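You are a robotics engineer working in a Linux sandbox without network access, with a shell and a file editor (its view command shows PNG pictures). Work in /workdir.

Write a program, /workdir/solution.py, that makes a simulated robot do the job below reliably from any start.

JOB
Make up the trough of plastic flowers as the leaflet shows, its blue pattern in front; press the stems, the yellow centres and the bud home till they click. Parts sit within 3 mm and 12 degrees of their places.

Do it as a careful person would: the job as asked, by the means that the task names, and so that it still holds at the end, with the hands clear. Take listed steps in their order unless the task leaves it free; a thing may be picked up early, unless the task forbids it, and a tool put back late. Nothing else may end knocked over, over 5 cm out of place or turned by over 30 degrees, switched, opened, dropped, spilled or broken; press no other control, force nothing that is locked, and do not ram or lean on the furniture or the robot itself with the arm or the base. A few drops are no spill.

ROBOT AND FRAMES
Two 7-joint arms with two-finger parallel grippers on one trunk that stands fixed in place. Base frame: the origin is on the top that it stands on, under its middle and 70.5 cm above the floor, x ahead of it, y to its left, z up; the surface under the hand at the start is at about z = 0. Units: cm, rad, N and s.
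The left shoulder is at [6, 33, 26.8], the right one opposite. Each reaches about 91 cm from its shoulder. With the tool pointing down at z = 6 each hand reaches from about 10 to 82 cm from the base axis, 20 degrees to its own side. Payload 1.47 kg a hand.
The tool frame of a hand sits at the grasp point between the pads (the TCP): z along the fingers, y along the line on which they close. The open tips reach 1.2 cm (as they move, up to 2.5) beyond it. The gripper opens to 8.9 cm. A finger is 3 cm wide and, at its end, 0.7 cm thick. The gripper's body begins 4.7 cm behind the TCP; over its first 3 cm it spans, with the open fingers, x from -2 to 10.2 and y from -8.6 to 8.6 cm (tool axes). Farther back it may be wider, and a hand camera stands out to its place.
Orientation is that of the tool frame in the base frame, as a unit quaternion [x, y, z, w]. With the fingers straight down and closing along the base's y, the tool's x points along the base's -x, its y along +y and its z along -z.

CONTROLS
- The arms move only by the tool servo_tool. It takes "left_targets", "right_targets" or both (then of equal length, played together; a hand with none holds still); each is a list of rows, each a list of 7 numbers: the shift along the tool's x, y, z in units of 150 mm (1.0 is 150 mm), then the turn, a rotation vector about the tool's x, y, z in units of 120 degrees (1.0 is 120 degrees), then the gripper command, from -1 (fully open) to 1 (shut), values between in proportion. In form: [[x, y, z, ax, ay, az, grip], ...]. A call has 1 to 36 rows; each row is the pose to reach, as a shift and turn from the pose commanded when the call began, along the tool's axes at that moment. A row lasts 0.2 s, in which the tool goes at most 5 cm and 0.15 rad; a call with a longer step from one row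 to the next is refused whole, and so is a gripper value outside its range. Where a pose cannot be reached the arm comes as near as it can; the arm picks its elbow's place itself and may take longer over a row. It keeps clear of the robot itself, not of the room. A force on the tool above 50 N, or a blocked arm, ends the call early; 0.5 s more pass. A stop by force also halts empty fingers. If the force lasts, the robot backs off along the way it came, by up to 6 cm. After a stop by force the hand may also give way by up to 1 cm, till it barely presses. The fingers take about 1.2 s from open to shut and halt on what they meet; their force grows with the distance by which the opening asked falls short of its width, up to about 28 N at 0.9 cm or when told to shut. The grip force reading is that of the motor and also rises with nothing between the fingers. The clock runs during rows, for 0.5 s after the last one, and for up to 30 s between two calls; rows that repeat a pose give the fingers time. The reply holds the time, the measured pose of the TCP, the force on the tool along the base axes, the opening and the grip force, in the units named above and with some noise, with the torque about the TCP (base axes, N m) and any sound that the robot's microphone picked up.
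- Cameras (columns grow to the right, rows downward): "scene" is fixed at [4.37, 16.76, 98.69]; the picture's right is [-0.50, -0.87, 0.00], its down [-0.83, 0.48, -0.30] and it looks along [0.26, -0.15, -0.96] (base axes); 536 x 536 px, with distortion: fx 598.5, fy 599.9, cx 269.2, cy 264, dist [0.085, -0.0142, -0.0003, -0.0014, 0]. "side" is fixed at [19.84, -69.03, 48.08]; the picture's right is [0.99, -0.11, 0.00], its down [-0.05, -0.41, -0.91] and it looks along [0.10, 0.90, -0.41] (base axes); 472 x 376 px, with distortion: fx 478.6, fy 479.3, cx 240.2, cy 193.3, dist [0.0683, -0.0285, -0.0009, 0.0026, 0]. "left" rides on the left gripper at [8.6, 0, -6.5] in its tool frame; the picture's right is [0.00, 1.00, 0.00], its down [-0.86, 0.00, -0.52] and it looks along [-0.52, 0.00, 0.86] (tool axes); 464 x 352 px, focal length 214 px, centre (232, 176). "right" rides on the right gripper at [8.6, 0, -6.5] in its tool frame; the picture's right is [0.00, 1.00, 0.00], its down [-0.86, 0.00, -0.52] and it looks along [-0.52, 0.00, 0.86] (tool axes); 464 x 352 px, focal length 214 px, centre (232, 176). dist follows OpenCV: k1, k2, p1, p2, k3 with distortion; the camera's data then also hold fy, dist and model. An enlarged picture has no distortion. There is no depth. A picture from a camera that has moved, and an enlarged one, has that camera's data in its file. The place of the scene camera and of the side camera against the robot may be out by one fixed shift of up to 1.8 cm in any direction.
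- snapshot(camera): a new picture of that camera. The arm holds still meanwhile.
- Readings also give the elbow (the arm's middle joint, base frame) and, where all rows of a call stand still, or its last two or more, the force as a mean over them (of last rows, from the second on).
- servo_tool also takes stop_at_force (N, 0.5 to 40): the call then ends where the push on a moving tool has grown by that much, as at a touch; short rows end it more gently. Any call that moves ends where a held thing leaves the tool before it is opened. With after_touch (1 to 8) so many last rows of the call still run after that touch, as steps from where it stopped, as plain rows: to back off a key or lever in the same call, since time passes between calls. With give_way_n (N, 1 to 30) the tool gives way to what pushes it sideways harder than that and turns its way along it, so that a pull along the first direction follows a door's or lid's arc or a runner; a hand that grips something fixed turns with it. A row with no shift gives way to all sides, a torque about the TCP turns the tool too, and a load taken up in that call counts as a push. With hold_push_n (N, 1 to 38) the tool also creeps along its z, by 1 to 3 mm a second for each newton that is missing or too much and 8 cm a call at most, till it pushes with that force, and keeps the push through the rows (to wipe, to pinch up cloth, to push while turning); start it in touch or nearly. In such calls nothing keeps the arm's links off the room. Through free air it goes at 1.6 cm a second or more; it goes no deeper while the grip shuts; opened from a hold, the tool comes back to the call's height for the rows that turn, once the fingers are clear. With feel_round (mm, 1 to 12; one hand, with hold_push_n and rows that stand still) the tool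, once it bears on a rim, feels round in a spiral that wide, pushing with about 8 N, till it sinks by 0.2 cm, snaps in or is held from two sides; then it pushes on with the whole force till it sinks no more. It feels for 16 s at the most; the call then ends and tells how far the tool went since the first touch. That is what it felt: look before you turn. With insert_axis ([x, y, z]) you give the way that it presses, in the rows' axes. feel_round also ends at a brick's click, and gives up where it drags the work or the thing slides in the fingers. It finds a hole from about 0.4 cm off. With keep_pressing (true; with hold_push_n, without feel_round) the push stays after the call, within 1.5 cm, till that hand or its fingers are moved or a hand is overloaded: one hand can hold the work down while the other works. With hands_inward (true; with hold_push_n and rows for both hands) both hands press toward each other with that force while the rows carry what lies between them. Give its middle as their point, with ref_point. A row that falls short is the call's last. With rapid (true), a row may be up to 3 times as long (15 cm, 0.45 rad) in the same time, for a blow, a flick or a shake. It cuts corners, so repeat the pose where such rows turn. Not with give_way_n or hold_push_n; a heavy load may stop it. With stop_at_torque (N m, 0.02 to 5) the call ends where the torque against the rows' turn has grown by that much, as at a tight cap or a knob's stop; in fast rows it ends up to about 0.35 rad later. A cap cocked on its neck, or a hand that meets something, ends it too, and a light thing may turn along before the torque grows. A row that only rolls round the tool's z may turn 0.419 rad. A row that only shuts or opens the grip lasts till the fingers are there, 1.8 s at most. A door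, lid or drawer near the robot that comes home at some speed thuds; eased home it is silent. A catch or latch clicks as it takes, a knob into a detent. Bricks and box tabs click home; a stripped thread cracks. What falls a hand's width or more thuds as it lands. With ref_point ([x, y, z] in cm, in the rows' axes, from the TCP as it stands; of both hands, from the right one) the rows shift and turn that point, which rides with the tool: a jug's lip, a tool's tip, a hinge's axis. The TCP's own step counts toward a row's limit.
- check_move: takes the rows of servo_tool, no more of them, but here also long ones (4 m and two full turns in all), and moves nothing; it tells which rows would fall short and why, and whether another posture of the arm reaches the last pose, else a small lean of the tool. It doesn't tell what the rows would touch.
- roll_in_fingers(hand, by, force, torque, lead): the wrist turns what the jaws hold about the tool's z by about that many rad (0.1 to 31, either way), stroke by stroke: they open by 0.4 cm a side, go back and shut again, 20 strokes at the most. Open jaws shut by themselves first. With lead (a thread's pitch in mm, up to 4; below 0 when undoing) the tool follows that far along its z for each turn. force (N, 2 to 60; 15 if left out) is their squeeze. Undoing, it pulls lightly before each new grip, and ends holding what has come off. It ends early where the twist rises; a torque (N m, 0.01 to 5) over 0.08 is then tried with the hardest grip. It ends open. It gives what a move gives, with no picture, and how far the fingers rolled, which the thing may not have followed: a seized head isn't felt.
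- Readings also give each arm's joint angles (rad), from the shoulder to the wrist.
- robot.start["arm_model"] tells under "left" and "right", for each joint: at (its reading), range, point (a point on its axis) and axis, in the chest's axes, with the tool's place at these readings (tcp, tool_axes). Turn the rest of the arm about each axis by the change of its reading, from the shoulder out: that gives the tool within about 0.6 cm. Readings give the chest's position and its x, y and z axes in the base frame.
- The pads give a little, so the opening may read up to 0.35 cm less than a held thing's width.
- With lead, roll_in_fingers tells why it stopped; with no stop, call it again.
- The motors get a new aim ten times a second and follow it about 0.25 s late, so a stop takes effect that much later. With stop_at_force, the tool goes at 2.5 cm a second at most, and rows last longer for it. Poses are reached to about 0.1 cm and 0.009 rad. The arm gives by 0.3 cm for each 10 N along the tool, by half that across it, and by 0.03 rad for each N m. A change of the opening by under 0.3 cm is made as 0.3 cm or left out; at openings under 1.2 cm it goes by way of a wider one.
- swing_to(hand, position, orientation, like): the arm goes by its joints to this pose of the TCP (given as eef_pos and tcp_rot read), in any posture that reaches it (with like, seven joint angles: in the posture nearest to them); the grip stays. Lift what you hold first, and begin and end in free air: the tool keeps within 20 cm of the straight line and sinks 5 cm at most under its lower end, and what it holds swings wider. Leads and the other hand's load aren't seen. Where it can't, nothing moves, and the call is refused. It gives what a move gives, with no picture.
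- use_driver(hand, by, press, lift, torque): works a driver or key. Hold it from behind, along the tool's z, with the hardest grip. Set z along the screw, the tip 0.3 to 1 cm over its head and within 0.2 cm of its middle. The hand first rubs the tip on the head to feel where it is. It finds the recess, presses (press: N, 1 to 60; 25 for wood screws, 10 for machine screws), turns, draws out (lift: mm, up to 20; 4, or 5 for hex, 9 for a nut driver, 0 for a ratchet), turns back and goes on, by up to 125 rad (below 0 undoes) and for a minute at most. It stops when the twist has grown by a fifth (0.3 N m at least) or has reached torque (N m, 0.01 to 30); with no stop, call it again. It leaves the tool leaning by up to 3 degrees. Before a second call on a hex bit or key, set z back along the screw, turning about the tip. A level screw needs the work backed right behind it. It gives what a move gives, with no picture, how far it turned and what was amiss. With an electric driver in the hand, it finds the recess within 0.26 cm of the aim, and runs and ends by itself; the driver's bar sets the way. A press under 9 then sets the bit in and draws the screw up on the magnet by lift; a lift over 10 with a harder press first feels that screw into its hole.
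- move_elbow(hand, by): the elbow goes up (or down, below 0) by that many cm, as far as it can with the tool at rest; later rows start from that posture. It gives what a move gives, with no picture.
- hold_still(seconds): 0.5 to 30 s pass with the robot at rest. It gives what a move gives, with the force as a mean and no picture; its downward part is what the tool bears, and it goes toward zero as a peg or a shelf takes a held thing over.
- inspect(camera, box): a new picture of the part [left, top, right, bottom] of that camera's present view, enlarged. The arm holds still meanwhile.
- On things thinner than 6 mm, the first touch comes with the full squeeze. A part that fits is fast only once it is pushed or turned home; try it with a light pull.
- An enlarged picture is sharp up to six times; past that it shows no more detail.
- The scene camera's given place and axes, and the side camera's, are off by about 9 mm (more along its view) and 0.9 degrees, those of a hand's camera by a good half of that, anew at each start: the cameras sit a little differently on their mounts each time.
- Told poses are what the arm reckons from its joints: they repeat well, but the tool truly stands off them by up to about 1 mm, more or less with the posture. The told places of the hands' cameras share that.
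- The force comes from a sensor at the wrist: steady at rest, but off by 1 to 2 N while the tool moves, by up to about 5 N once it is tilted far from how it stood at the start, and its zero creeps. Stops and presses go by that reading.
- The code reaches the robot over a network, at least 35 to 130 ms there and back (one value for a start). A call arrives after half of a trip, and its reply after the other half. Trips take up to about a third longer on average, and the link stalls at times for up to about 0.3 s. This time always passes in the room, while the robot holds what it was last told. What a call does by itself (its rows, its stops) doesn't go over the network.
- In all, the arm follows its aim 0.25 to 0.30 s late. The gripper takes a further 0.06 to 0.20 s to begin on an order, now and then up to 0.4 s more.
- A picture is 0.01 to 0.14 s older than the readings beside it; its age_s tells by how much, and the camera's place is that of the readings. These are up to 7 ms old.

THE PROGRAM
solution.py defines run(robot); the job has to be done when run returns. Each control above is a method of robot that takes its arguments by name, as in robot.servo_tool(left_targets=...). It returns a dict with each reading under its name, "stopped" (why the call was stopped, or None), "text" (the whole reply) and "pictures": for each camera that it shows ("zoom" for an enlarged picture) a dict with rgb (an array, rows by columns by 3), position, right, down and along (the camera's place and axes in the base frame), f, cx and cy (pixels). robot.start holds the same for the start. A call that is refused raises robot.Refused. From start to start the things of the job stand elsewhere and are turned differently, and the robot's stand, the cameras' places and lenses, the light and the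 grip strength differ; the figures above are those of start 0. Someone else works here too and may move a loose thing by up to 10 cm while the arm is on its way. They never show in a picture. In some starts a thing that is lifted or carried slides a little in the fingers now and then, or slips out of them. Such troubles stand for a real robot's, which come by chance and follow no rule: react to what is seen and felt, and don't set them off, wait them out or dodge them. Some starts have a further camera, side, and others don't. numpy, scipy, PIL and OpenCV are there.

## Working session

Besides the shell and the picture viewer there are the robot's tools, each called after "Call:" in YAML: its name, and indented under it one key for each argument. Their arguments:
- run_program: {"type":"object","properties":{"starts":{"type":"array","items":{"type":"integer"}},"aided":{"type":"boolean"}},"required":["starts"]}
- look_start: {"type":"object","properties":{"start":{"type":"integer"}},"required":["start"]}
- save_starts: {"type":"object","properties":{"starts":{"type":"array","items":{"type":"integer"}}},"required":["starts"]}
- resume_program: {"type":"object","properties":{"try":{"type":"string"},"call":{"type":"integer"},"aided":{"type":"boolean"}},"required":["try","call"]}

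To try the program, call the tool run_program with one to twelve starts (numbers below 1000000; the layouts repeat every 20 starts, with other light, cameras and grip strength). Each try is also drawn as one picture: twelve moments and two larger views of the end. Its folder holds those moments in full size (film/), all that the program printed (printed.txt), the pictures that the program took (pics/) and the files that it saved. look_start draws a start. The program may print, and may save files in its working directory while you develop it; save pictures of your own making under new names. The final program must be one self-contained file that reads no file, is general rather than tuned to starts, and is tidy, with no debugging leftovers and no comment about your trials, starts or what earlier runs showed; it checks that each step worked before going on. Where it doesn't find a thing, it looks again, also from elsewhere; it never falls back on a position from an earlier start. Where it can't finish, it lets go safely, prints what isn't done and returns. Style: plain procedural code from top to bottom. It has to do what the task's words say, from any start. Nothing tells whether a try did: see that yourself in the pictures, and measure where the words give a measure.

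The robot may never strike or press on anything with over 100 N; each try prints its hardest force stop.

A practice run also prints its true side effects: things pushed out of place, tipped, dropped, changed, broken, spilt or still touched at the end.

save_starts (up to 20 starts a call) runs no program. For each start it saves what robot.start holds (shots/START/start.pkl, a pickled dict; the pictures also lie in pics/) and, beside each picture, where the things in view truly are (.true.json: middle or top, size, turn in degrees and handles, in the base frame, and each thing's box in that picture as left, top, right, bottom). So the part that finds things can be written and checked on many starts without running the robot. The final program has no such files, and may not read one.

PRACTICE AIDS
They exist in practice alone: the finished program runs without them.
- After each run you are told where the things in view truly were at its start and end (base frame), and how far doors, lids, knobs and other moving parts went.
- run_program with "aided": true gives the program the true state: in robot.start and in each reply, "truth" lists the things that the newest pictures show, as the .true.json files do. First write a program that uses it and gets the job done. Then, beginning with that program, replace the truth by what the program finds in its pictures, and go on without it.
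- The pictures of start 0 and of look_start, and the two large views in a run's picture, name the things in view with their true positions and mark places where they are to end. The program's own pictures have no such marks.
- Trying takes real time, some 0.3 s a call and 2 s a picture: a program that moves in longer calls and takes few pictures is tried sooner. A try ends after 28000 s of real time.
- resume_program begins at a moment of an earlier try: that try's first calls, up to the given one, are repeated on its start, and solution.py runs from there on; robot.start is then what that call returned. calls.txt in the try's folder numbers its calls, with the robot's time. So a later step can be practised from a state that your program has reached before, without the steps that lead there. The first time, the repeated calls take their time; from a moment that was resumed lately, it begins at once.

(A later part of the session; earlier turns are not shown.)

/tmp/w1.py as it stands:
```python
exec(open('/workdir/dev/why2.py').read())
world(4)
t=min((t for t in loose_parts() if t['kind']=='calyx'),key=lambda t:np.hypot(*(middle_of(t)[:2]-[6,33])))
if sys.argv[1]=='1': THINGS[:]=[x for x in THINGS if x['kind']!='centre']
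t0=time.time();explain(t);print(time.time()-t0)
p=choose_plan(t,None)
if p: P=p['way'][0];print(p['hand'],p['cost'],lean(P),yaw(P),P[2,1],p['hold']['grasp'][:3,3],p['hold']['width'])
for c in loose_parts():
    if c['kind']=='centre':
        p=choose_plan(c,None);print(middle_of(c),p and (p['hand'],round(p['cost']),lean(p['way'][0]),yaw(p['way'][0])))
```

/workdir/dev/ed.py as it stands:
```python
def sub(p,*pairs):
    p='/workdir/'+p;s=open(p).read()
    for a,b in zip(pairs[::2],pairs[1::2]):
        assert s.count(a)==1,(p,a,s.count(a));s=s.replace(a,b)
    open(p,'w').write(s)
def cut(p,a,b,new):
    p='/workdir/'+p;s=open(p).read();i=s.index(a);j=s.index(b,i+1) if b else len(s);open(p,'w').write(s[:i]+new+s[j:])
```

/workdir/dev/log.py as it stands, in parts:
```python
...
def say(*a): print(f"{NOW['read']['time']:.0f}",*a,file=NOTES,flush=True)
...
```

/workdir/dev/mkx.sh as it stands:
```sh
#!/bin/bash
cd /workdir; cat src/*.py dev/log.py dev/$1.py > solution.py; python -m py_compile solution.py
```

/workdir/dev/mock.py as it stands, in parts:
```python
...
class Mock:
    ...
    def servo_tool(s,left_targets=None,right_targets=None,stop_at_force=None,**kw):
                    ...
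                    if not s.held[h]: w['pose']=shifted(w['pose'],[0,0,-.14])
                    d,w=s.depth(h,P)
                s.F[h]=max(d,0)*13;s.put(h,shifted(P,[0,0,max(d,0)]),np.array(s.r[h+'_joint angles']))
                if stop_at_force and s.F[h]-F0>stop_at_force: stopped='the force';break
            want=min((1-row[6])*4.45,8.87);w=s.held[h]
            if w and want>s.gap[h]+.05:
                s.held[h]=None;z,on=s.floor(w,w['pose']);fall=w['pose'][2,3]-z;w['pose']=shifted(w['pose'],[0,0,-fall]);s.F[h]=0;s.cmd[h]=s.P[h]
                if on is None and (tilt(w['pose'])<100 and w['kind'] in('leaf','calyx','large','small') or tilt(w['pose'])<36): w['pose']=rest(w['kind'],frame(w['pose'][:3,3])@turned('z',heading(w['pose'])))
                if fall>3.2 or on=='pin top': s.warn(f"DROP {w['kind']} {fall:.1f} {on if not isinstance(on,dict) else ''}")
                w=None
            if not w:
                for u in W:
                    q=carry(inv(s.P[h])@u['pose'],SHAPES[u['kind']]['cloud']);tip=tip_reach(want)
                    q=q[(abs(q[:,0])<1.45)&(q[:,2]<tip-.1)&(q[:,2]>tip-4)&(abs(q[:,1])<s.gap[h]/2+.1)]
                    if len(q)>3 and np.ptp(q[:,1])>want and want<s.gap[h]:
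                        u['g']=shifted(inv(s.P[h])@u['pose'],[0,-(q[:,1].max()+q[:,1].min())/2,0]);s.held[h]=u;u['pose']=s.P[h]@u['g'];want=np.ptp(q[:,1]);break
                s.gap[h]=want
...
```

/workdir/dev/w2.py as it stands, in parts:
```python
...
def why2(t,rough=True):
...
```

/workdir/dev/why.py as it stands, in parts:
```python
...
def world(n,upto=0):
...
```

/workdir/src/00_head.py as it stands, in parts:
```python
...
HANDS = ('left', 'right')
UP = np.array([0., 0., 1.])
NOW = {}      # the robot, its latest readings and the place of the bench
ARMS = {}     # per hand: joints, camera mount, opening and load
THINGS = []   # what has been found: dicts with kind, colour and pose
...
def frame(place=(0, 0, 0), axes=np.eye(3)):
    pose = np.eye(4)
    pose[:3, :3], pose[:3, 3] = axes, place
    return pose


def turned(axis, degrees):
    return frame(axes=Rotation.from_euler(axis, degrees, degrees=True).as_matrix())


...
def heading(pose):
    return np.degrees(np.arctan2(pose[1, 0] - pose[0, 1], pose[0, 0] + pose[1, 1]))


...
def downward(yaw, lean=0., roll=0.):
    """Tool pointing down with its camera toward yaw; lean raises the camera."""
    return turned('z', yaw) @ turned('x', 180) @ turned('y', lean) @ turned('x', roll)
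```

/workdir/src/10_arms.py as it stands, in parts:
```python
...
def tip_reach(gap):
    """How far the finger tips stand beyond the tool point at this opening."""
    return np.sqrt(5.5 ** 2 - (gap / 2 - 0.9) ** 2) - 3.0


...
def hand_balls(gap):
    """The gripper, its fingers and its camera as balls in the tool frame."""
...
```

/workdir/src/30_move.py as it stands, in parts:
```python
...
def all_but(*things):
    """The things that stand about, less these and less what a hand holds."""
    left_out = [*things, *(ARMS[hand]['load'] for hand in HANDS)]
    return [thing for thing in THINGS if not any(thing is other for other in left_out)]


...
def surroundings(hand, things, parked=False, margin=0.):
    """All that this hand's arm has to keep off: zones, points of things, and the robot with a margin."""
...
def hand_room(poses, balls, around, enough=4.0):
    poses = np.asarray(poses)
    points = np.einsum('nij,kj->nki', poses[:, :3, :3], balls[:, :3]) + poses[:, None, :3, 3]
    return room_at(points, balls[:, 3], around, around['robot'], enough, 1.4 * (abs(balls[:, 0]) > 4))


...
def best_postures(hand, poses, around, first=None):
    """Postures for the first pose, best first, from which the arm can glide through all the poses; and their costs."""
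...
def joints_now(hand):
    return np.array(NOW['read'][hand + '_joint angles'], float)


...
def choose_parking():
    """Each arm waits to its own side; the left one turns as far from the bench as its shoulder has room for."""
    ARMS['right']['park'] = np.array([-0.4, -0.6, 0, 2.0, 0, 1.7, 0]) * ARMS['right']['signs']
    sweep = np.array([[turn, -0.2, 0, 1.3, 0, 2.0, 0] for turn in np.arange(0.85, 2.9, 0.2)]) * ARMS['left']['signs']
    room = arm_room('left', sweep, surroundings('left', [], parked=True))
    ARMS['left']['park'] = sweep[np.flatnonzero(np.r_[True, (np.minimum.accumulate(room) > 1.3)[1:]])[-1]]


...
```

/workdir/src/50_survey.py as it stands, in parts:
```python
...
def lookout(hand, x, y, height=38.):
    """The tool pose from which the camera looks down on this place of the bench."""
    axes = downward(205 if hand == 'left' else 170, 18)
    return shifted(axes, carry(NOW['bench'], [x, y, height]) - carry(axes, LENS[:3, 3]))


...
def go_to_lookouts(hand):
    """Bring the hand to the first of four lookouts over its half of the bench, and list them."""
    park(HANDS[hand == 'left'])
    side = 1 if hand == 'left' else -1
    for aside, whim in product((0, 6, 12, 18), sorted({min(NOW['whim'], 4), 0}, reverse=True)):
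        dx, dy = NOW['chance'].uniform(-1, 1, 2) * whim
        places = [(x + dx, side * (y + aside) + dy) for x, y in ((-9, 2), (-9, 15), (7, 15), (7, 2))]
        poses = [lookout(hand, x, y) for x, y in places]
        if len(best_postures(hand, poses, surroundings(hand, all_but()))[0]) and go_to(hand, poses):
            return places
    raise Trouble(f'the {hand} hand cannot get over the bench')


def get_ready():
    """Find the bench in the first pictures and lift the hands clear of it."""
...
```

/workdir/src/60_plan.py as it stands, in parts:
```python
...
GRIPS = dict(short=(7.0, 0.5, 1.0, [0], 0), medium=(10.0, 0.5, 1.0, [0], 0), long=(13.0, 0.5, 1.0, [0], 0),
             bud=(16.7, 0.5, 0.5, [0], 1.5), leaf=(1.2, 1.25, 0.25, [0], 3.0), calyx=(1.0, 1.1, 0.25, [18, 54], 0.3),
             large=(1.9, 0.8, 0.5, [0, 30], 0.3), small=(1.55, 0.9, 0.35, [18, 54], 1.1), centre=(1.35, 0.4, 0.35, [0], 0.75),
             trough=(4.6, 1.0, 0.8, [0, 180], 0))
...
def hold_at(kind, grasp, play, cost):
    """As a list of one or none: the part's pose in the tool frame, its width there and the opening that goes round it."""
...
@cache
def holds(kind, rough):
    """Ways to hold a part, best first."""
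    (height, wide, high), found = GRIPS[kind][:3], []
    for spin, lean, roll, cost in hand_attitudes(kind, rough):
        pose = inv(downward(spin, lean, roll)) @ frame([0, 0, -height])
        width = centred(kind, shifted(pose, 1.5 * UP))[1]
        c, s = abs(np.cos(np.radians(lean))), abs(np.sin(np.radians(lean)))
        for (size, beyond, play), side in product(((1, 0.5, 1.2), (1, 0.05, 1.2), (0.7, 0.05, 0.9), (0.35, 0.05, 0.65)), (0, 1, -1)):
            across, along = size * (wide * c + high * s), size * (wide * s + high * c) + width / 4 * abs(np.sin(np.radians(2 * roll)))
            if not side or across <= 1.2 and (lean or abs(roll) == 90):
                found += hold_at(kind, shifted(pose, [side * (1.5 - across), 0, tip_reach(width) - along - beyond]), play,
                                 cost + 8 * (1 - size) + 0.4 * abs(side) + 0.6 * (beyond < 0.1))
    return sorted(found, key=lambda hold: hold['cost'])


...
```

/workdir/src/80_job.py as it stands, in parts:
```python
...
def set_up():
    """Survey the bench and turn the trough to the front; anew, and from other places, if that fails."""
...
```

```bash
cd /workdir && export OMP_NUM_THREADS=1 OPENBLAS_NUM_THREADS=1 && cat > /tmp/e5.py <<'E'
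exec(open('/workdir/dev/ed.py').read())
sub('src/60_plan.py',
 """@cache
def holds(kind, rough):
    \"\"\"Ways to hold a part, best first.\"\"\"
    (height, wide, high), found = GRIPS[kind][:3], []
""","""def petal_holds():
    \"\"\"Holds on two petals of a calyx, for where the fingers cannot get round it.\"\"\"
    found = []
    for spin, back, lean, roll in product(range(18, 55, 9), (0, 180), range(-8, 9, 4), range(-8, 9, 4)):
        tips = turned('z', spin) @ frame([2.1, 0, 0.14 + 0.021 * abs(lean) + 0.034 * abs(roll)]) @ downward(back, lean, roll)
        found += hold_at('calyx', frame(tip_reach(2.4) * UP) @ inv(tips), 0.65, 10 + abs(spin - 36) / 18 + (abs(lean) + abs(roll)) / 8)
    return found


@cache
def holds(kind, rough):
    \"\"\"Ways to hold a part, best first.\"\"\"
    height, wide, high = GRIPS[kind][:3]
    found = petal_holds() if rough and kind == 'calyx' else []
""")
E
python /tmp/e5.py; (python /tmp/w1.py 0 > /tmp/o0.txt & python /tmp/w1.py 1 > /tmp/o1.txt; wait); cat /tmp/o0.txt /tmp/o1.txt; sed -n '/^def face_trough/,$p' src/80_job.py | head -3; grep -n "TROUBLE\|SWING\|CHECK\|REFUSED\|TEXT" runs/033_start76/notes.txt runs/033_start87/notes.txt | cut -c1-250 | head -12
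```

```text
-- calyx green [15.9  30.6   1.38] T 0 axis [0. 0. 1.] bench [25.5 23. ]
 rough False 0 stances
   left {} []
   right {} []
 rough True 4 stances
   left {'OK': 3, 'no way out': 1} [(9.0, 17.0, -4.0, 2.0), (9.0, 18.0, -4.0, 12.0), (9.0, 18.0, 0.0, 12.0)]
   right {'OK': 3, 'no way out': 1} [(9.0, 4.0, -4.0, 2.0), (9.0, 5.0, -4.0, 12.0), (9.0, 5.0, 0.0, 12.0)]
18.61762547492981
right 36.762708396097835 -4 2 -0.13883408228094216 [-2.06  -0.021  3.127] 2.4476865693958945
[16.8   35.8    1.605] ('left', 57, -27, 359)
[17.983 24.875  1.605] ('right', 38, 0, 351)
[16.604 40.473  1.605] ('left', 34, 60, 313)
-- calyx green [15.9  30.6   1.38] T 0 axis [0. 0. 1.] bench [25.5 23. ]
 rough False 0 stances
   left {} []
   right {} []
 rough True 4 stances
   left {'OK': 3, 'no way out': 1} [(9.0, 17.0, -4.0, 2.0), (9.0, 18.0, -4.0, 12.0), (9.0, 18.0, 0.0, 12.0)]
   right {'OK': 3, 'no way out': 1} [(9.0, 4.0, -4.0, 2.0), (9.0, 5.0, -4.0, 12.0), (9.0, 5.0, 0.0, 12.0)]
22.53246569633484
right 36.762708396097835 -4 2 -0.13883408228094216 [-2.06  -0.021  3.127] 2.4476865693958945
def face_trough():
    """Set the trough on the middle of the board with its blue pattern toward the robot, unless it stands about so."""
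    trough, usual = the_trough(), NOW['bench'] @ frame(BOARD_TOP * UP) @ turned('z', -90)
runs/033_start76/notes.txt:1:2 TEXT None ['head pan, tilt: [0.33, 1.07]']
runs/033_start76/notes.txt:2:4 TEXT None ['head pan, tilt: [0.33, 1.07]']
runs/033_start76/notes.txt:3:5 TEXT None ['head pan, tilt: [0.33, 1.07]']
runs/033_start76/notes.txt:4:8 TEXT None ['head pan, tilt: [0.33, 1.07]']
runs/033_start76/notes.txt:5:12 TEXT None ['head pan, tilt: [0.33, 1.07]']
runs/033_start76/notes.txt:6:15 TEXT None ['head pan, tilt: [0.33, 1.07]']
runs/033_start76/notes.txt:7:19 TEXT None ['head pan, tilt: [0.33, 1.07]']
runs/033_start76/notes.txt:8:22 TEXT None ['head pan, tilt: [0.33, 1.07]']
runs/033_start76/notes.txt:9:26 TEXT None ['head pan, tilt: [0.33, 1.07]']
runs/033_start76/notes.txt:10:28 TEXT None ['head pan, tilt: [0.33, 1.07]']
runs/033_start76/notes.txt:11:30 TEXT None ['head pan, tilt: [0.33, 1.07]']
runs/033_start76/notes.txt:12:32 TEXT None ['head pan, tilt: [0.33, 1.07]']
```

```bash
cd /workdir && export OMP_NUM_THREADS=1 OPENBLAS_NUM_THREADS=1 && grep -v "head pan" runs/033_start76/notes.txt | head -6 | cut -c1-200; head -6 runs/033_start87/notes.txt | cut -c1-200; cat > /tmp/w5.py <<'E'
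exec(open('/workdir/dev/why2.py').read())
for n in (19,16,7,4,5,1):
    world(n);THINGS[:]=[];NOW['unknown'] = [(frame([3, 0, 0]), (18, 27, 10)), (frame([13.5, 0, 0]), (5, 14, 22))]
    for hand in HANDS:
        side = 1 if hand == 'left' else -1;s=''
        for aside in (0,6,12,18):
            places = [(x, side * (y + aside)) for x, y in ((-9, 2), (-9, 15), (7, 15), (7, 2))]
            poses = [lookout(hand, x, y) for x, y in places];A=surroundings(hand,all_but())
            q,c=best_postures(hand, poses, A)
            s+=f' {aside}:{len(q)}'+(f' c{c[0]:.0f}' if len(q) else '')+f" hr{hand_room(poses,hand_balls(8.9),A).min():.1f}"
        print(n,NOW['bench'][:2,3],hand,s)
E
python /tmp/w5.py
```

```text
95 TROUBLE the left hand cannot get over the bench
183 SWING None [-2.5   0.32  1.54  1.33  0.54  2.08 -2.07] [-2.46  0.6   1.8   1.36  0.29  1.96 -1.85]
228 missing []
308 examine-centre s1.00 [29.42 29.68  1.6 ] d [0.07 0.05 0.02] r [ 1.  0. -1.] T89
320 GRIP centre yellow right c31 lean 1 yaw 92 w1.61 gap 1.56 F27.8 [0.2 0.6 0.2] off [ 0.07 -0.05 -0.  ] stage
324 grasp-centre s1.00 w1.00 [-2.55  0.    2.21] d [-0.    0.    0.05] r [ 0. -0.  0.] gap 1.56
113 TROUBLE the left hand cannot get over the bench
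214 missing []
287 examine-centre s0.92 [27.79 31.91  1.61] d [ 0.03  0.04 -0.  ] r [0. 0. 0.] T90
297 GRIP centre yellow right c35 lean 0 yaw 317 w1.61 gap 1.56 F27.9 [0.3 0.6 0.5] off [ 0.04 -0.   -0.07] stage
300 grasp-centre s0.99 w0.99 [-2.53  0.01  2.07] d [0.   0.   0.08] r [ 0.  0. -0.] gap 1.56
349 down [37.81 -6.    0.8 ] lean 60 yaw 0 [-0.7  1.6 -0.3]
19 [30.5  8. ] left  0:24 c4 hr2.1 6:0 hr-2.5 12:0 hr-4.0 18:0 hr-4.0
19 [30.5  8. ] right  0:35 c2 hr4.0 6:49 c1 hr4.0 12:53 c2 hr3.6 18:48 c2 hr2.7
16 [30.5 13. ] left  0:22 c3 hr2.1 6:0 hr-2.5 12:0 hr-4.0 18:0 hr-4.0
16 [30.5 13. ] right  0:18 c1 hr4.0 6:45 c1 hr4.0 12:50 c1 hr3.6 18:53 c2 hr2.7
7 [30.5 13. ] left  0:22 c3 hr2.1 6:0 hr-2.5 12:0 hr-4.0 18:0 hr-4.0
7 [30.5 13. ] right  0:18 c1 hr4.0 6:44 c1 hr4.0 12:50 c1 hr3.6 18:53 c2 hr2.7
4 [25.5 23. ] left  0:20 c3 hr2.1 6:0 hr-2.5 12:0 hr-4.0 18:0 hr-4.0
4 [25.5 23. ] right  0:19 c4 hr4.0 6:17 c1 hr4.0 12:31 c1 hr3.6 18:45 c1 hr2.7
5 [25.5  8. ] left  0:19 c4 hr2.1 6:0 hr-2.5 12:0 hr-4.0 18:0 hr-4.0
5 [25.5  8. ] right  0:43 c1 hr4.0 6:47 c1 hr4.0 12:48 c1 hr3.6 18:48 c1 hr2.7
1 [30.5 18. ] left  0:24 c3 hr2.1 6:0 hr-2.5 12:0 hr-4.0 18:0 hr-4.0
1 [30.5 18. ] right  0:24 c3 hr4.0 6:22 c1 hr4.0 12:46 c1 hr3.6 18:53 c1 hr2.7
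```

```bash
cd /workdir && export OMP_NUM_THREADS=1 OPENBLAS_NUM_THREADS=1 && cat > /tmp/e6.py <<'E'
exec(open('/workdir/dev/ed.py').read())
sub('src/50_survey.py',
 """    for aside, whim in product((0, 6, 12, 18), sorted({min(NOW['whim'], 4), 0}, reverse=True)):
        dx, dy = NOW['chance'].uniform(-1, 1, 2) * whim
        places = [(x + dx, side * (y + aside) + dy) for x, y in ((-9, 2), (-9, 15), (7, 15), (7, 2))]
""","""    for (ahead, aside), whim in product(((0, 0), (0, -3), (-3, -3), (0, 6), (-5, -6), (0, 12)), sorted({min(NOW['whim'], 4), 0}, reverse=True)):
        dx, dy = NOW['chance'].uniform(-1, 1, 2) * whim
        places = [(x + ahead + dx, side * (y + aside) + dy) for x, y in ((-9, 2), (-9, 15), (7, 15), (7, 2))]
""")
E
python /tmp/e6.py; bash dev/mkx.sh t11; cat > /tmp/w5.py <<'E'
exec(open('/workdir/dev/why2.py').read())
for n in (19,16,4):
  world(n);B0=NOW['bench']
  for yw in (0,-2,-4,4):
    THINGS[:]=[];NOW['unknown'] = [(frame([3, 0, 0]), (18, 27, 10)), (frame([13.5, 0, 0]), (5, 14, 22))];NOW['bench']=B0@turned('z',yw)
    for hand in ('left',):
        side = 1 if hand == 'left' else -1;s=''
        for ahead,aside in ((0, 0), (0, -3), (-3, -3), (-5, -6)):
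            places = [(x+ahead, side * (y + aside)) for x, y in ((-9, 2), (-9, 15), (7, 15), (7, 2))]
            poses = [lookout(hand, x, y) for x, y in places];A=surroundings(hand,all_but())
            q,c=best_postures(hand, poses, A)
            s+=f' | {len(q)}'+(f' c{c[0]:.0f}' if len(q) else '')+f" hr{hand_room(poses,hand_balls(8.9),A).min():.1f}"
        print(n,NOW['bench'][:2,3],yw,hand,s)
E
python /tmp/w5.py; (timeout 3000 python dev/mock.py 4 > /tmp/m4.txt 2>&1 &) ; timeout 540 python dev/dryplan.py 0 9 11
```

```text
19 [30.5  8. ] 0 left  | 24 c4 hr2.1 | 28 c3 hr4.0 | 31 c2 hr4.0 | 27 c2 hr4.0
19 [30.5  8. ] -2 left  | 26 c4 hr1.9 | 29 c3 hr4.0 | 32 c2 hr4.0 | 31 c2 hr4.0
19 [30.5  8. ] -4 left  | 26 c3 hr1.7 | 28 c2 hr4.0 | 34 c2 hr3.9 | 31 c2 hr4.0
19 [30.5  8. ] 4 left  | 18 c5 hr2.6 | 21 c3 hr4.0 | 24 c2 hr4.0 | 23 c2 hr4.0
16 [30.5 13. ] 0 left  | 22 c3 hr2.1 | 26 c2 hr4.0 | 31 c2 hr4.0 | 31 c1 hr4.0
16 [30.5 13. ] -2 left  | 26 c3 hr1.9 | 25 c2 hr4.0 | 30 c2 hr4.0 | 32 c1 hr4.0
16 [30.5 13. ] -4 left  | 26 c3 hr1.7 | 29 c2 hr4.0 | 30 c2 hr3.9 | 33 c1 hr4.0
16 [30.5 13. ] 4 left  | 20 c4 hr2.6 | 26 c2 hr4.0 | 27 c2 hr4.0 | 30 c1 hr4.0
4 [25.5 23. ] 0 left  | 20 c3 hr2.1 | 21 c2 hr4.0 | 17 c2 hr3.3 | 16 c4 hr2.0
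4 [25.5 23. ] -2 left  | 20 c3 hr1.9 | 22 c2 hr4.0 | 17 c2 hr3.1 | 16 c3 hr2.5
4 [25.5 23. ] -4 left  | 22 c4 hr1.7 | 22 c2 hr4.0 | 19 c2 hr2.9 | 16 c2 hr2.5
4 [25.5 23. ] 4 left  | 17 c3 hr2.6 | 19 c2 hr4.0 | 14 c2 hr3.7 | 16 c5 hr1.1
0 108s  cen:r54/-30s>0T90 cen:l29/0>60T30 cen:r32/0>60T30 cen:r36/0>60T30@0
9 186s  cen:r31/-15>45T30 cen:l32/0>60T30 cen:r35/0>60T30@0 cal:r36/0s>0T0@8
11 143s  cen:r31/0>60T30 cen:l27/45>-15T30@0 cen:l58/0s>0T90 cen:l28/60>-15T15@17
```

```bash
cd /workdir && export OMP_NUM_THREADS=1 OPENBLAS_NUM_THREADS=1; cat /tmp/m4.txt; grep "GRIP\|TROUBLE\|MOVED\|END" /tmp/mock4/notes.txt | cut -c1-110 | head -40; cat > dev/t18.py <<'E'
_gl=go_to_lookouts;_gt=go_to
def go_to_lookouts(hand):
    say('lookouts',hand,NOW['bench'][:3,3],heading(NOW['bench']),'park',ARMS['left']['park'],joints_now('left'));return _gl(hand)
def go_to(hand,poses,gap=None):
    r=_gt(hand,poses,gap);A=surroundings(hand,all_but())
    say('go_to',hand,r,joints_now(hand),best_postures(hand,poses,A)[1][:1],best_postures(hand,poses,A,joints_now(hand)[None])[1]);return r
def run(robot):
    NOW.update(robot=robot, read=robot.start, settled=True, clicks=0, whim=0., shunned=Counter(), chance=np.random.default_rng(0))
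    get_ready();set_up();say('done',NOW['bench'][:3,3],ARMS['left']['park'])
E
cat src/*.py dev/log.py dev/t18.py > /tmp/s18.py; SOL=/tmp/s18.py timeout 400 python dev/mock.py 19 > /tmp/m19.txt 2>&1; cat /tmp/mock19/notes.txt | cut -c1-220
```

```text
   MOCK mount left [-0.27 -0.67 -0.3 ] [-0.25 -0.19 -0.19]
   MOCK mount right [-0.24  0.13  0.46] [-0.52 -0.   -0.26]
   MOCK 731 DROP leaf 3.3 
MOCK start 4: 0 bad, robot time 1881, pics 261, calls 1225, cpu 431, trough [25.5 23.   0.8] -90
156 GRIP calyx green right c39 lean 0 yaw 12 w2.35 gap 2.4094529277194585 F20.0 [0. 0. 0.] off [-0.  0.  0.] s
196 GRIP centre yellow right c54 lean 0 yaw 351 w1.61 gap 1.6116146871736348 F20.0 [0. 0. 0.] off [-0.    0.01
246 GRIP centre yellow right c56 lean 20 yaw 135 w2.15 gap 2.0541141294851073 F20.0 [0. 0. 0.] off [ 0.  0. -0
290 GRIP centre yellow right c37 lean 4 yaw 281 w1.61 gap 1.5951533176245105 F20.0 [0. 0. 0.] off [ 0.  0. -0.
380 GRIP centre yellow left c60 lean 30 yaw 133 w1.61 gap 1.6045515339772505 F20.0 [0. 0. 0.] off [-0.    0.01
435 GRIP short green left c4 lean -15 yaw 105 w0.82 gap 0.829794687344799 F20.0 [0. 0. 0.] off [ 0.   -0.01 -0
508 GRIP medium green left c1 lean 0 yaw 1 w0.82 gap 0.8206838304033959 F20.0 [0. 0. 0.] off [ 0. -0.  0.] sea
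578 GRIP long green left c2 lean 0 yaw 75 w0.82 gap 0.824471906972658 F20.0 [0. 0. 0.] off [-0.  0. -0.] seat
641 GRIP leaf green left c12 lean -30 yaw 270 w1.58 gap 1.5799983357193852 F20.0 [0. 0. 0.] off [ 0.01 -0.    
703 GRIP leaf green left c11 lean 0 yaw 270 w2.05 gap 1.9530972722921216 F20.0 [0. 0. 0.] off [ 0.   -0.    0.
781 GRIP leaf green left c38 lean -15 yaw 270 w2.05 gap 2.04733782753868 F20.0 [0. 0. 0.] off [ 0.  0. -0.] st
837 GRIP leaf green left c18 lean -30 yaw 0 w1.58 gap 1.5799985618979455 F20.0 [0. 0. 0.] off [-0. -0. -0.] se
889 GRIP calyx green left c5 lean -15 yaw 288 w3.35 gap 3.3507497935975095 F20.0 [0. 0. 0.] off [-0.    0.    
941 GRIP calyx green left c4 lean 0 yaw 228 w3.32 gap 3.320748347576886 F20.0 [0. 0. 0.] off [ 0.01  0.01 -0.0
987 GRIP calyx green left c6 lean 0 yaw 321 w3.35 gap 3.320733170626251 F20.0 [0. 0. 0.] off [ 0.01 -0.01 -0. 
1044 GRIP large red left c6 lean -30 yaw 35 w6.00 gap 5.999996017112911 F20.0 [0. 0. 0.] off [ 0.    0.01 -0. 
1102 GRIP large orange left c1 lean 0 yaw 270 w5.72 gap 5.724509423430466 F20.0 [0. 0. 0.] off [ 0. -0.  0.] s
1187 GRIP large pink right c1 lean 0 yaw 270 w5.72 gap 5.724377227497829 F20.0 [0. 0. 0.] off [ 0.   -0.   -0.
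1268 GRIP small red left c8 lean -15 yaw 284 w4.00 gap 4.003816353037399 F20.0 [0. 0. 0.] off [-0.  0. -0.] se
1323 GRIP small orange left c8 lean 0 yaw 216 w3.98 gap 4.004591762224377 F20.0 [0. 0. 0.] off [ 0. -0.  0.] s
1369 GRIP small pink left c6 lean 0 yaw 302 w3.98 gap 3.9837242934642796 F20.0 [0. 0. 0.] off [-0.01  0.   -0.
1411 GRIP centre yellow left c8 lean -15 yaw 313 w1.61 gap 1.5988209977376675 F20.0 [0. 0. 0.] off [-0.01 -0.0
1480 GRIP centre yellow left c28 lean 0 yaw 300 w1.61 gap 1.6099991146115802 F20.0 [0. 0. 0.] off [-0. -0.  0.
1553 GRIP centre yellow left c10 lean 15 yaw 159 w1.61 gap 1.607321143067361 F20.0 [0. 0. 0.] off [ 0.   -0.01
1617 GRIP centre yellow left c52 lean -30 yaw 330 w1.61 gap 1.608236416508184 F20.0 [0. 0. 0.] off [-0.01  0. 
1645 GRIP centre yellow left c28 lean 0 yaw 330 w1.61 gap 1.6081476585477255 F20.0 [0. 0. 0.] off [ 0.    0.  
1703 GRIP centre yellow left c12 lean 15 yaw 159 w1.61 gap 1.6012491072010042 F20.0 [0. 0. 0.] off [-0.  0.  0
1777 GRIP bud green left c2 lean 0 yaw 105 w1.96 gap 1.9564607138042396 F20.0 [0. 0. 0.] off [ 0.  0. -0.] sea
1881 END swings 79
3 lookouts right [29.6  7.9  0. ] -2.0 park [-2.85 -0.2  -0.    1.3  -0.    2.   -0.  ] [ 0.7  -0.21 -0.23  1.9  -0.05  1.45 -2.66]
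49 go_to right True [ 1.25 -0.05 -0.31  1.91  0.27  1.42 -2.09] [0.47] [0.47]
57 lookouts left [29.6  7.2  0. ] 0.0 park [-2.85 -0.2  -0.    1.3  -0.    2.   -0.  ] [-2.87 -0.2   0.01  1.3   0.    2.   -0.  ]
71 go_to left False [-2.87 -0.2   0.01  1.3   0.    2.   -0.  ] [4.49] []
71 go_to left False [-2.87 -0.2   0.01  1.3   0.    2.   -0.  ] [3.02] []
71 go_to left False [-2.87 -0.2   0.01  1.3   0.    2.   -0.  ] [2.] []
71 go_to left False [-2.87 -0.2   0.01  1.3   0.    2.   -0.  ] [1.96] []
71 TROUBLE the left hand cannot get over the bench
71 lookouts right [29.6  7.2  0. ] 0.0 park [-2.85 -0.2  -0.    1.3  -0.    2.   -0.  ] [-2.87 -0.2   0.01  1.3   0.    2.   -0.  ]
85 go_to right True [ 1.1  -0.15 -0.18  2.02  0.26  1.42 -2.1 ] [0.44] [0.33]
94 lookouts left [30.3  7.9  0. ] 0.0 park [-2.85 -0.2  -0.    1.3  -0.    2.   -0.  ] [-2.87 -0.2   0.01  1.3   0.    2.   -0.  ]
131 go_to left True [-0.54 -0.79  0.78  2.26  0.67  1.79 -2.66] [3.2] [3.83]
140 missing []
140 done [30.57  7.93  0.02] [-2.85 -0.2  -0.    1.3  -0.    2.   -0.  ]
```

```bash
cd /workdir && export OMP_NUM_THREADS=1 OPENBLAS_NUM_THREADS=1 && sed -i 's/(np.minimum.accumulate(room) > 1.3)/(np.minimum.accumulate(room) > 2.3)/' src/30_move.py && (timeout 570 python dev/dryplan.py 0 9 5 > /tmp/o0.txt & timeout 570 python dev/dryplan.py 11 19 7 > /tmp/o1.txt; wait); cat /tmp/o0.txt /tmp/o1.txt
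```

```text
0 94s  cen:r54/-30s>0T90 cen:l29/0>60T30 cen:r32/0>60T30 cen:r36/0>60T30@0
9 158s  cen:l31/0>60T30 cen:r37/0>60T30@0 lea:l22/30>30@5 cal:r36/0s>0T0@8 cen:r32/0>60T30@17
5 129s  cen:r53/15>0T90 cen:l31/-15>45T30 cen:r43/0>60T30@0 lea:r25/45s>45@5 cal:r26/0>0T0@8 cen:r62/0s>0T90 cen:r28/0>60T30@17
11 136s  cen:r31/0>60T30 cen:l26/45>-15T30@0 lea:l22/30>30@5 cen:l57/0s>0T90 cen:l27/60>-15T15@17
19 113s  cen:r31/0>60T30 cen:r38/0>60T30 cen:r32/0>60T30@0 sma:r31/0>0T0@14
```

```bash
cd /workdir && export OMP_NUM_THREADS=1 OPENBLAS_NUM_THREADS=1 && python - <<'E'
exec(open('/workdir/dev/ed.py').read())
sub('dev/mock.py',"                if fall>3.2 or","""                if os.environ.get('SPIN') and w['kind'] in os.environ['SPIN'] and isinstance(on,dict) and not on.get('spun'+w['kind']): on['spun'+w['kind']]=1;w['pose']=w['pose']@turned('z',rng.choice([-14,14]))
                if fall>3.2 or""")
E
bash dev/mkx.sh t11; (SPIN=leaf timeout 575 python dev/mock.py 12 > /tmp/m12.txt 2>&1 & SPIN=leaf timeout 575 python dev/mock.py 1 > /tmp/m1.txt 2>&1; wait); for n in 12 1; do cat /tmp/m$n.txt; grep "GRIP leaf\|TROUBLE\|MOVED\|END\|SEAT leaf" /tmp/mock$n/notes.txt | cut -c1-100; done
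```

```text
   MOCK mount left [ 0.42 -0.22  0.21] [ 0.29 -0.01  0.14]
   MOCK mount right [ 0.12 -0.67 -0.3 ] [0.51 0.25 0.27]
green leaf: the green leaf does not sit as it should
   MOCK 866 DROP leaf 3.3 
green leaf: the green leaf does not sit as it should
green leaf: the green leaf does not sit as it should
MOCK start 12: 0 bad, robot time 2267, pics 307, calls 1421, cpu 429, trough [30.5 13.   0.8] -90
548 GRIP leaf green right c7 lean -15 yaw 293 w2.05 gap 2.0339615329369902 F20.0 [0. 0. 0.] off [-0.
593 SEAT leaf 0 [ 0.01  0.   -0.  ] T0 spin 14 False
593 TROUBLE the green leaf does not sit as it should
688 GRIP leaf green left c18 lean 0 yaw 344 w2.05 gap 2.0340492414834443 F20.0 [0. 0. 0.] off [-0.  
719 GRIP leaf green left c4 lean 0 yaw 240 w2.05 gap 1.9498021104689633 F20.0 [0. 0. 0.] off [-0. -0
755 SEAT leaf 0 [0.03 0.01 0.03] T0 spin -0 False
797 GRIP leaf green left c14 lean -15 yaw 270 w2.05 gap 2.0340389390061615 F20.0 [0. 0. 0.] off [ 0.
876 SEAT leaf 2 [-0.03  0.    0.02] T0 spin -14 False
876 TROUBLE the green leaf does not sit as it should
995 GRIP leaf green left c23 lean -29 yaw 316 w1.58 gap 1.579999838204382 F20.0 [0. 0. 0.] off [ 0. 
1023 SEAT leaf 0 [0.03 0.05 0.  ] T0 spin 0 False
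1039 GRIP leaf green left c7 lean -15 yaw 330 w2.05 gap 2.0340451124401935 F20.0 [0. 0. 0.] off [ 0.
1073 SEAT leaf 2 [ 0.04 -0.01  0.01] T0 spin -0 False
1090 GRIP leaf green left c26 lean 30 yaw 90 w2.17 gap 2.1041710869490178 F20.0 [0. 0. 0.] off [-0. 
1140 SEAT leaf 1 [ 0.08 -0.    0.02] T0 spin 14 False
1140 TROUBLE the green leaf does not sit as it should
1275 GRIP leaf green left c29 lean -30 yaw 344 w2.29 gap 2.2850468174602474 F20.0 [0. 0. 0.] off [0.
1306 SEAT leaf 0 [ 0.03  0.04 -0.  ] T0 spin 0 False
1315 SEAT leaf 2 [ 0.03 -0.    0.03] T0 spin -0 False
1329 GRIP leaf green left c11 lean -30 yaw 330 w1.58 gap 1.5799996337207645 F20.0 [0. 0. 0.] off [ 0
1366 SEAT leaf 1 [ 0.06 -0.    0.  ] T0 spin -0 False
2267 END swings 80
345 TROUBLE the yellow centre is not where it was
633 GRIP leaf green left c10 lean 0 yaw 270 w2.05 gap 1.8835990668397589 F20.0 [0. 0. 0.] off [-0.01
675 SEAT leaf 0 [-0.01  0.01  0.  ] T0 spin 14 False
675 TROUBLE the green leaf does not sit as it should
798 GRIP leaf green left c19 lean 0 yaw 344 w2.05 gap 1.9496866427768582 F20.0 [0. 0. 0.] off [ 0.  
829 GRIP leaf green left c5 lean 0 yaw 240 w2.05 gap 1.8812359372109997 F20.0 [0. 0. 0.] off [-0.01 
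865 SEAT leaf 0 [-0.01 -0.   -0.  ] T0 spin 0 False
904 GRIP leaf green left c13 lean -15 yaw 270 w2.05 gap 2.051048083008979 F20.0 [0. 0. 0.] off [ 0. 
947 SEAT leaf 2 [0.   0.01 0.  ] T0 spin 14 False
947 TROUBLE the green leaf does not sit as it should
1088 GRIP leaf green left c24 lean -30 yaw 344 w1.58 gap 1.5799999890705054 F20.0 [0. 0. 0.] off [-0
1118 SEAT leaf 0 [-0.   -0.01 -0.01] T0 spin 0 False
1134 GRIP leaf green left c6 lean 0 yaw 300 w2.05 gap 1.8841579110686264 F20.0 [0. 0. 0.] off [-0.01
1168 SEAT leaf 2 [-0.01  0.01 -0.01] T0 spin 0 False
1210 GRIP leaf green left c25 lean -30 yaw 267 w1.58 gap 1.5799984905117794 F20.0 [0. 0. 0.] off [-0
1263 SEAT leaf 1 [-0.   -0.01 -0.  ] T0 spin -14 False
1263 TROUBLE the green leaf does not sit as it should
1409 GRIP leaf green left c34 lean -23 yaw 322 w2.34 gap 1.8736835704637467 F20.0 [0. 0. 0.] off [ 0
1417 TROUBLE the green leaf is not in the fingers as it should be
1624 TROUBLE the leaf cannot be brought to its place in this hold
1804 MOVED? green 0.49 [39.51  6.48  1.72] []
1806 TROUBLE something is in the way where the leaf was to be put down
1920 MOVED? green 0.57 [40.26 10.23  1.72] []
1924 TROUBLE something is in the way where the leaf was to be put down
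2039 MOVED? green 0.49 [39.51  6.48  1.72] []
2041 TROUBLE something is in the way where the leaf was to be put down
2140 MOVED? green 0.50 [39.26  6.23  1.72] []
2141 TROUBLE something is in the way where the leaf was to be put down
2266 MOVED? green 0.58 [40.26 10.23  1.72] []
2269 TROUBLE something is in the way where the leaf was to be put down
2381 MOVED? green 0.49 [39.26  6.23  1.72] [('calyx', 'green', array([39.26,  6.28,  2.38]), 91)]
2557 TROUBLE the leaf cannot be brought to its place in this hold
```

```bash
cd /workdir; ls src dev | head -120; wc -l src/*; grep -v "TEXT" /tmp/mock1/notes.txt | tail -60 | cut -c1-220
```

```text
dev:
a.png
b.png
ba.py
base.py
c0.py
c1.py
c2.py
cal0.npy
calyx.npy
det.py
dry.py
dryplan.py
ed.py
guard.py
hull.py
kin0.py
kin1.py
large.npy
leaf.npy
lib.py
log.py
m0.png
m1.png
mk.py
mkx.sh
ml.py
mock.py
mont.py
ov.py
pfit.py
plan0.py
q.py
q1.py
q2.py
q3.py
r1.py
r10.py
r11.py
r12.py
r13.py
r14.py
r15.py
r16.py
r17.py
r18.py
r19.py
r2.py
r20.py
r21.py
r22.py
r23.py
r24.py
r25.py
r26.py
r27.py
r28.py
r3.py
r4.py
r4b.py
r5.py
r6.py
r7.py
r8.py
r9.py
rect.py
shapefit.py
shapes0.py
small.npy
t1.py
t10.py
t11.py
t12.py
t13.py
t13x.py
t14.py
t15.py
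t16.py
t17.py
t18.py
t2.py
t3.py
t4.py
t5.py
t6.py
t7.py
t8.py
t9.py
tr.py
v.png
v1.png
v2.png
v_calyx.png
v_leaf.png
v_small.png
w.png
w2.py
w3.py
w4.py
why.py
why2.py
x.py

src:
00_head.py
10_arms.py
20_mesh.py
25_shapes.py
30_move.py
40_see.py
50_survey.py
55_find.py
58_places.py
60_plan.py
70_handle.py
80_job.py
    94 src/00_head.py
   162 src/10_arms.py
    74 src/20_mesh.py
    56 src/25_shapes.py
   357 src/30_move.py
   273 src/40_see.py
   177 src/50_survey.py
   203 src/55_find.py
    54 src/58_places.py
   280 src/60_plan.py
   384 src/70_handle.py
   273 src/80_job.py
  2387 total
947 TROUBLE the green leaf does not sit as it should
1062 trough [30.51 17.98  0.8 ] -90.00000000000001 32.524681091308594 [30.51 18.02  0.8 ]
1062 found [] []
1078 examine-leaf s0.97 [30.51 10.49  9.43] d [ 0.01 -0.   -0.  ] r [-0. -0.  0.] T0
1088 GRIP leaf green left c24 lean -30 yaw 344 w1.58 gap 1.5799999890705054 F20.0 [0. 0. 0.] off [-0.01  0.01 -0.  ] stage
1094 grasp-leaf s1.00 w1.00 [1.25 0.   2.88] d [-0.    0.   -0.01] r [-0. -0.  0.] gap 1.5799999890705054
1104 down [29.51  1.98  0.82] lean -30 yaw 300 [0. 0. 0.]
1118 examine-leaf s0.98 [30.51 25.48  9.42] d [-0.   -0.   -0.01] r [0. 0. 0.] T0
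1118 SEAT leaf 0 [-0.   -0.01 -0.01] T0 spin 0 False
1129 examine-leaf s1.04 [29.5   1.99  1.68] d [-0.01  0.01 -0.01] r [-0. -0.  0.] T0
1134 GRIP leaf green left c6 lean 0 yaw 300 w2.05 gap 1.8841579110686264 F20.0 [0. 0. 0.] off [-0.01  0.   -0.  ] seat
1136 grasp-leaf s0.99 w0.99 [ 0.01 -0.    3.41] d [0.01 0.   0.01] r [-0.  0. -0.] gap 1.8841579110686264
1145 pin-medium s1.00 [30.5  10.49 19.31] d [ 0.   -0.    0.01] r [ 0. -0. -0.] 
1146 grasp-leaf s0.99 w0.98 [ 0.01 -0.    3.41] d [0.   0.   0.01] r [-0. -0.  0.] gap 1.8841579110686264
1157 thread (0, 0) left 0.01 entry 7.44 lean 0 yaw 330 off [0. 0.] [0. 0. 0.]
1168 examine-leaf s0.98 [30.5  10.5   9.42] d [ 0.    0.01 -0.01] r [0. 0. 0.] T0
1168 SEAT leaf 2 [-0.01  0.01 -0.01] T0 spin 0 False
1205 examine-leaf s1.04 [23.2  41.48  1.69] d [ 0.02 -0.01 -0.  ] r [-0. -0. -0.] T0
1210 GRIP leaf green left c25 lean -30 yaw 267 w1.58 gap 1.5799984905117794 F20.0 [0. 0. 0.] off [-0.    0.01  0.  ] seat
1213 grasp-leaf s1.00 w1.00 [1.27 0.   2.9 ] d [ 0.   -0.    0.01] r [ 0. -0. -0.] gap 1.5799984905117794
1238 pin-long s1.00 [30.49 18.   22.31] d [-0.02 -0.02  0.01] r [-0. -0. -0.] 
1238 grasp-leaf s1.00 w1.00 [1.27 0.   2.9 ] d [ 0. -0. -0.] r [ 0.  0. -0.] gap 1.5799984905117794
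1252 thread (0, 0) left 0.00 entry 10.44 lean -30 yaw 330 off [-0. -0.] [0. 0. 0.]
1263 examine-leaf s0.96 [30.48 17.99  9.43] d [-0.01 -0.01 -0.  ] r [  0.   0. -14.] T0
1263 SEAT leaf 1 [-0.   -0.01 -0.  ] T0 spin -14 False
1263 TROUBLE the green leaf does not sit as it should
1383 trough [30.51 17.98  0.8 ] -90.00000000000001 29.75844383239746 [30.51 18.02  0.8 ]
1383 found [] []
1398 examine-leaf s0.96 [30.47 17.99  9.44] d [-0.    0.    0.01] r [-0.  0. -0.] T0
1409 GRIP leaf green left c34 lean -23 yaw 322 w2.34 gap 1.8736835704637467 F20.0 [0. 0. 0.] off [ 0. -0. -0.] stage
1417 grasp-leaf s0.24 w0.24 [ 0.4  -0.38  2.93] d [-0.05 -0.05 -0.05] r [-2.  0. -5.] gap 1.8736835704637467
1417 grasp-leaf s0.42 w0.42 [ 0.92 -0.68  2.67] d [ 0.47 -0.35 -0.31] r [10. 39.  9.] gap 1.8736835704637467
1417 TROUBLE the green leaf is not in the fingers as it should be
1506 trough [30.51 17.98  0.8 ] -90.00000000000001 28.759628295898438 [30.51 18.02  0.8 ]
1506 found [] []
1624 TROUBLE the leaf cannot be brought to its place in this hold
1736 trough [30.51 17.98  0.8 ] -90.00000000000001 28.1087646484375 [30.51 18.02  0.8 ]
1736 found [] []
1804 MOVED? green 0.49 [39.51  6.48  1.72] []
1806 TROUBLE something is in the way where the leaf was to be put down
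1916 trough [30.51 17.98  0.8 ] -90.00000000000001 29.020261764526367 [30.51 18.02  0.8 ]
1916 found [] []
1920 MOVED? green 0.57 [40.26 10.23  1.72] []
1924 TROUBLE something is in the way where the leaf was to be put down
2034 trough [30.51 17.98  0.8 ] -90.00000000000001 28.751617431640625 [30.51 18.02  0.8 ]
2034 found [] []
2039 MOVED? green 0.49 [39.51  6.48  1.72] []
2041 TROUBLE something is in the way where the leaf was to be put down
2134 trough [30.51 17.98  0.8 ] -90.00000000000001 27.744903564453125 [30.51 18.02  0.8 ]
2134 found [] []
2140 MOVED? green 0.50 [39.26  6.23  1.72] []
2141 TROUBLE something is in the way where the leaf was to be put down
2261 trough [30.51 17.98  0.8 ] -90.00000000000001 26.120574951171875 [30.51 18.02  0.8 ]
2261 found [] []
2266 MOVED? green 0.58 [40.26 10.23  1.72] []
2269 TROUBLE something is in the way where the leaf was to be put down
2376 trough [30.51 17.98  0.8 ] -90.00000000000001 29.28689193725586 [30.51 18.02  0.8 ]
2376 found [] []
2381 MOVED? green 0.49 [39.26  6.23  1.72] [('calyx', 'green', array([39.26,  6.28,  2.38]), 91)]
2557 TROUBLE the leaf cannot be brought to its place in this hold
```

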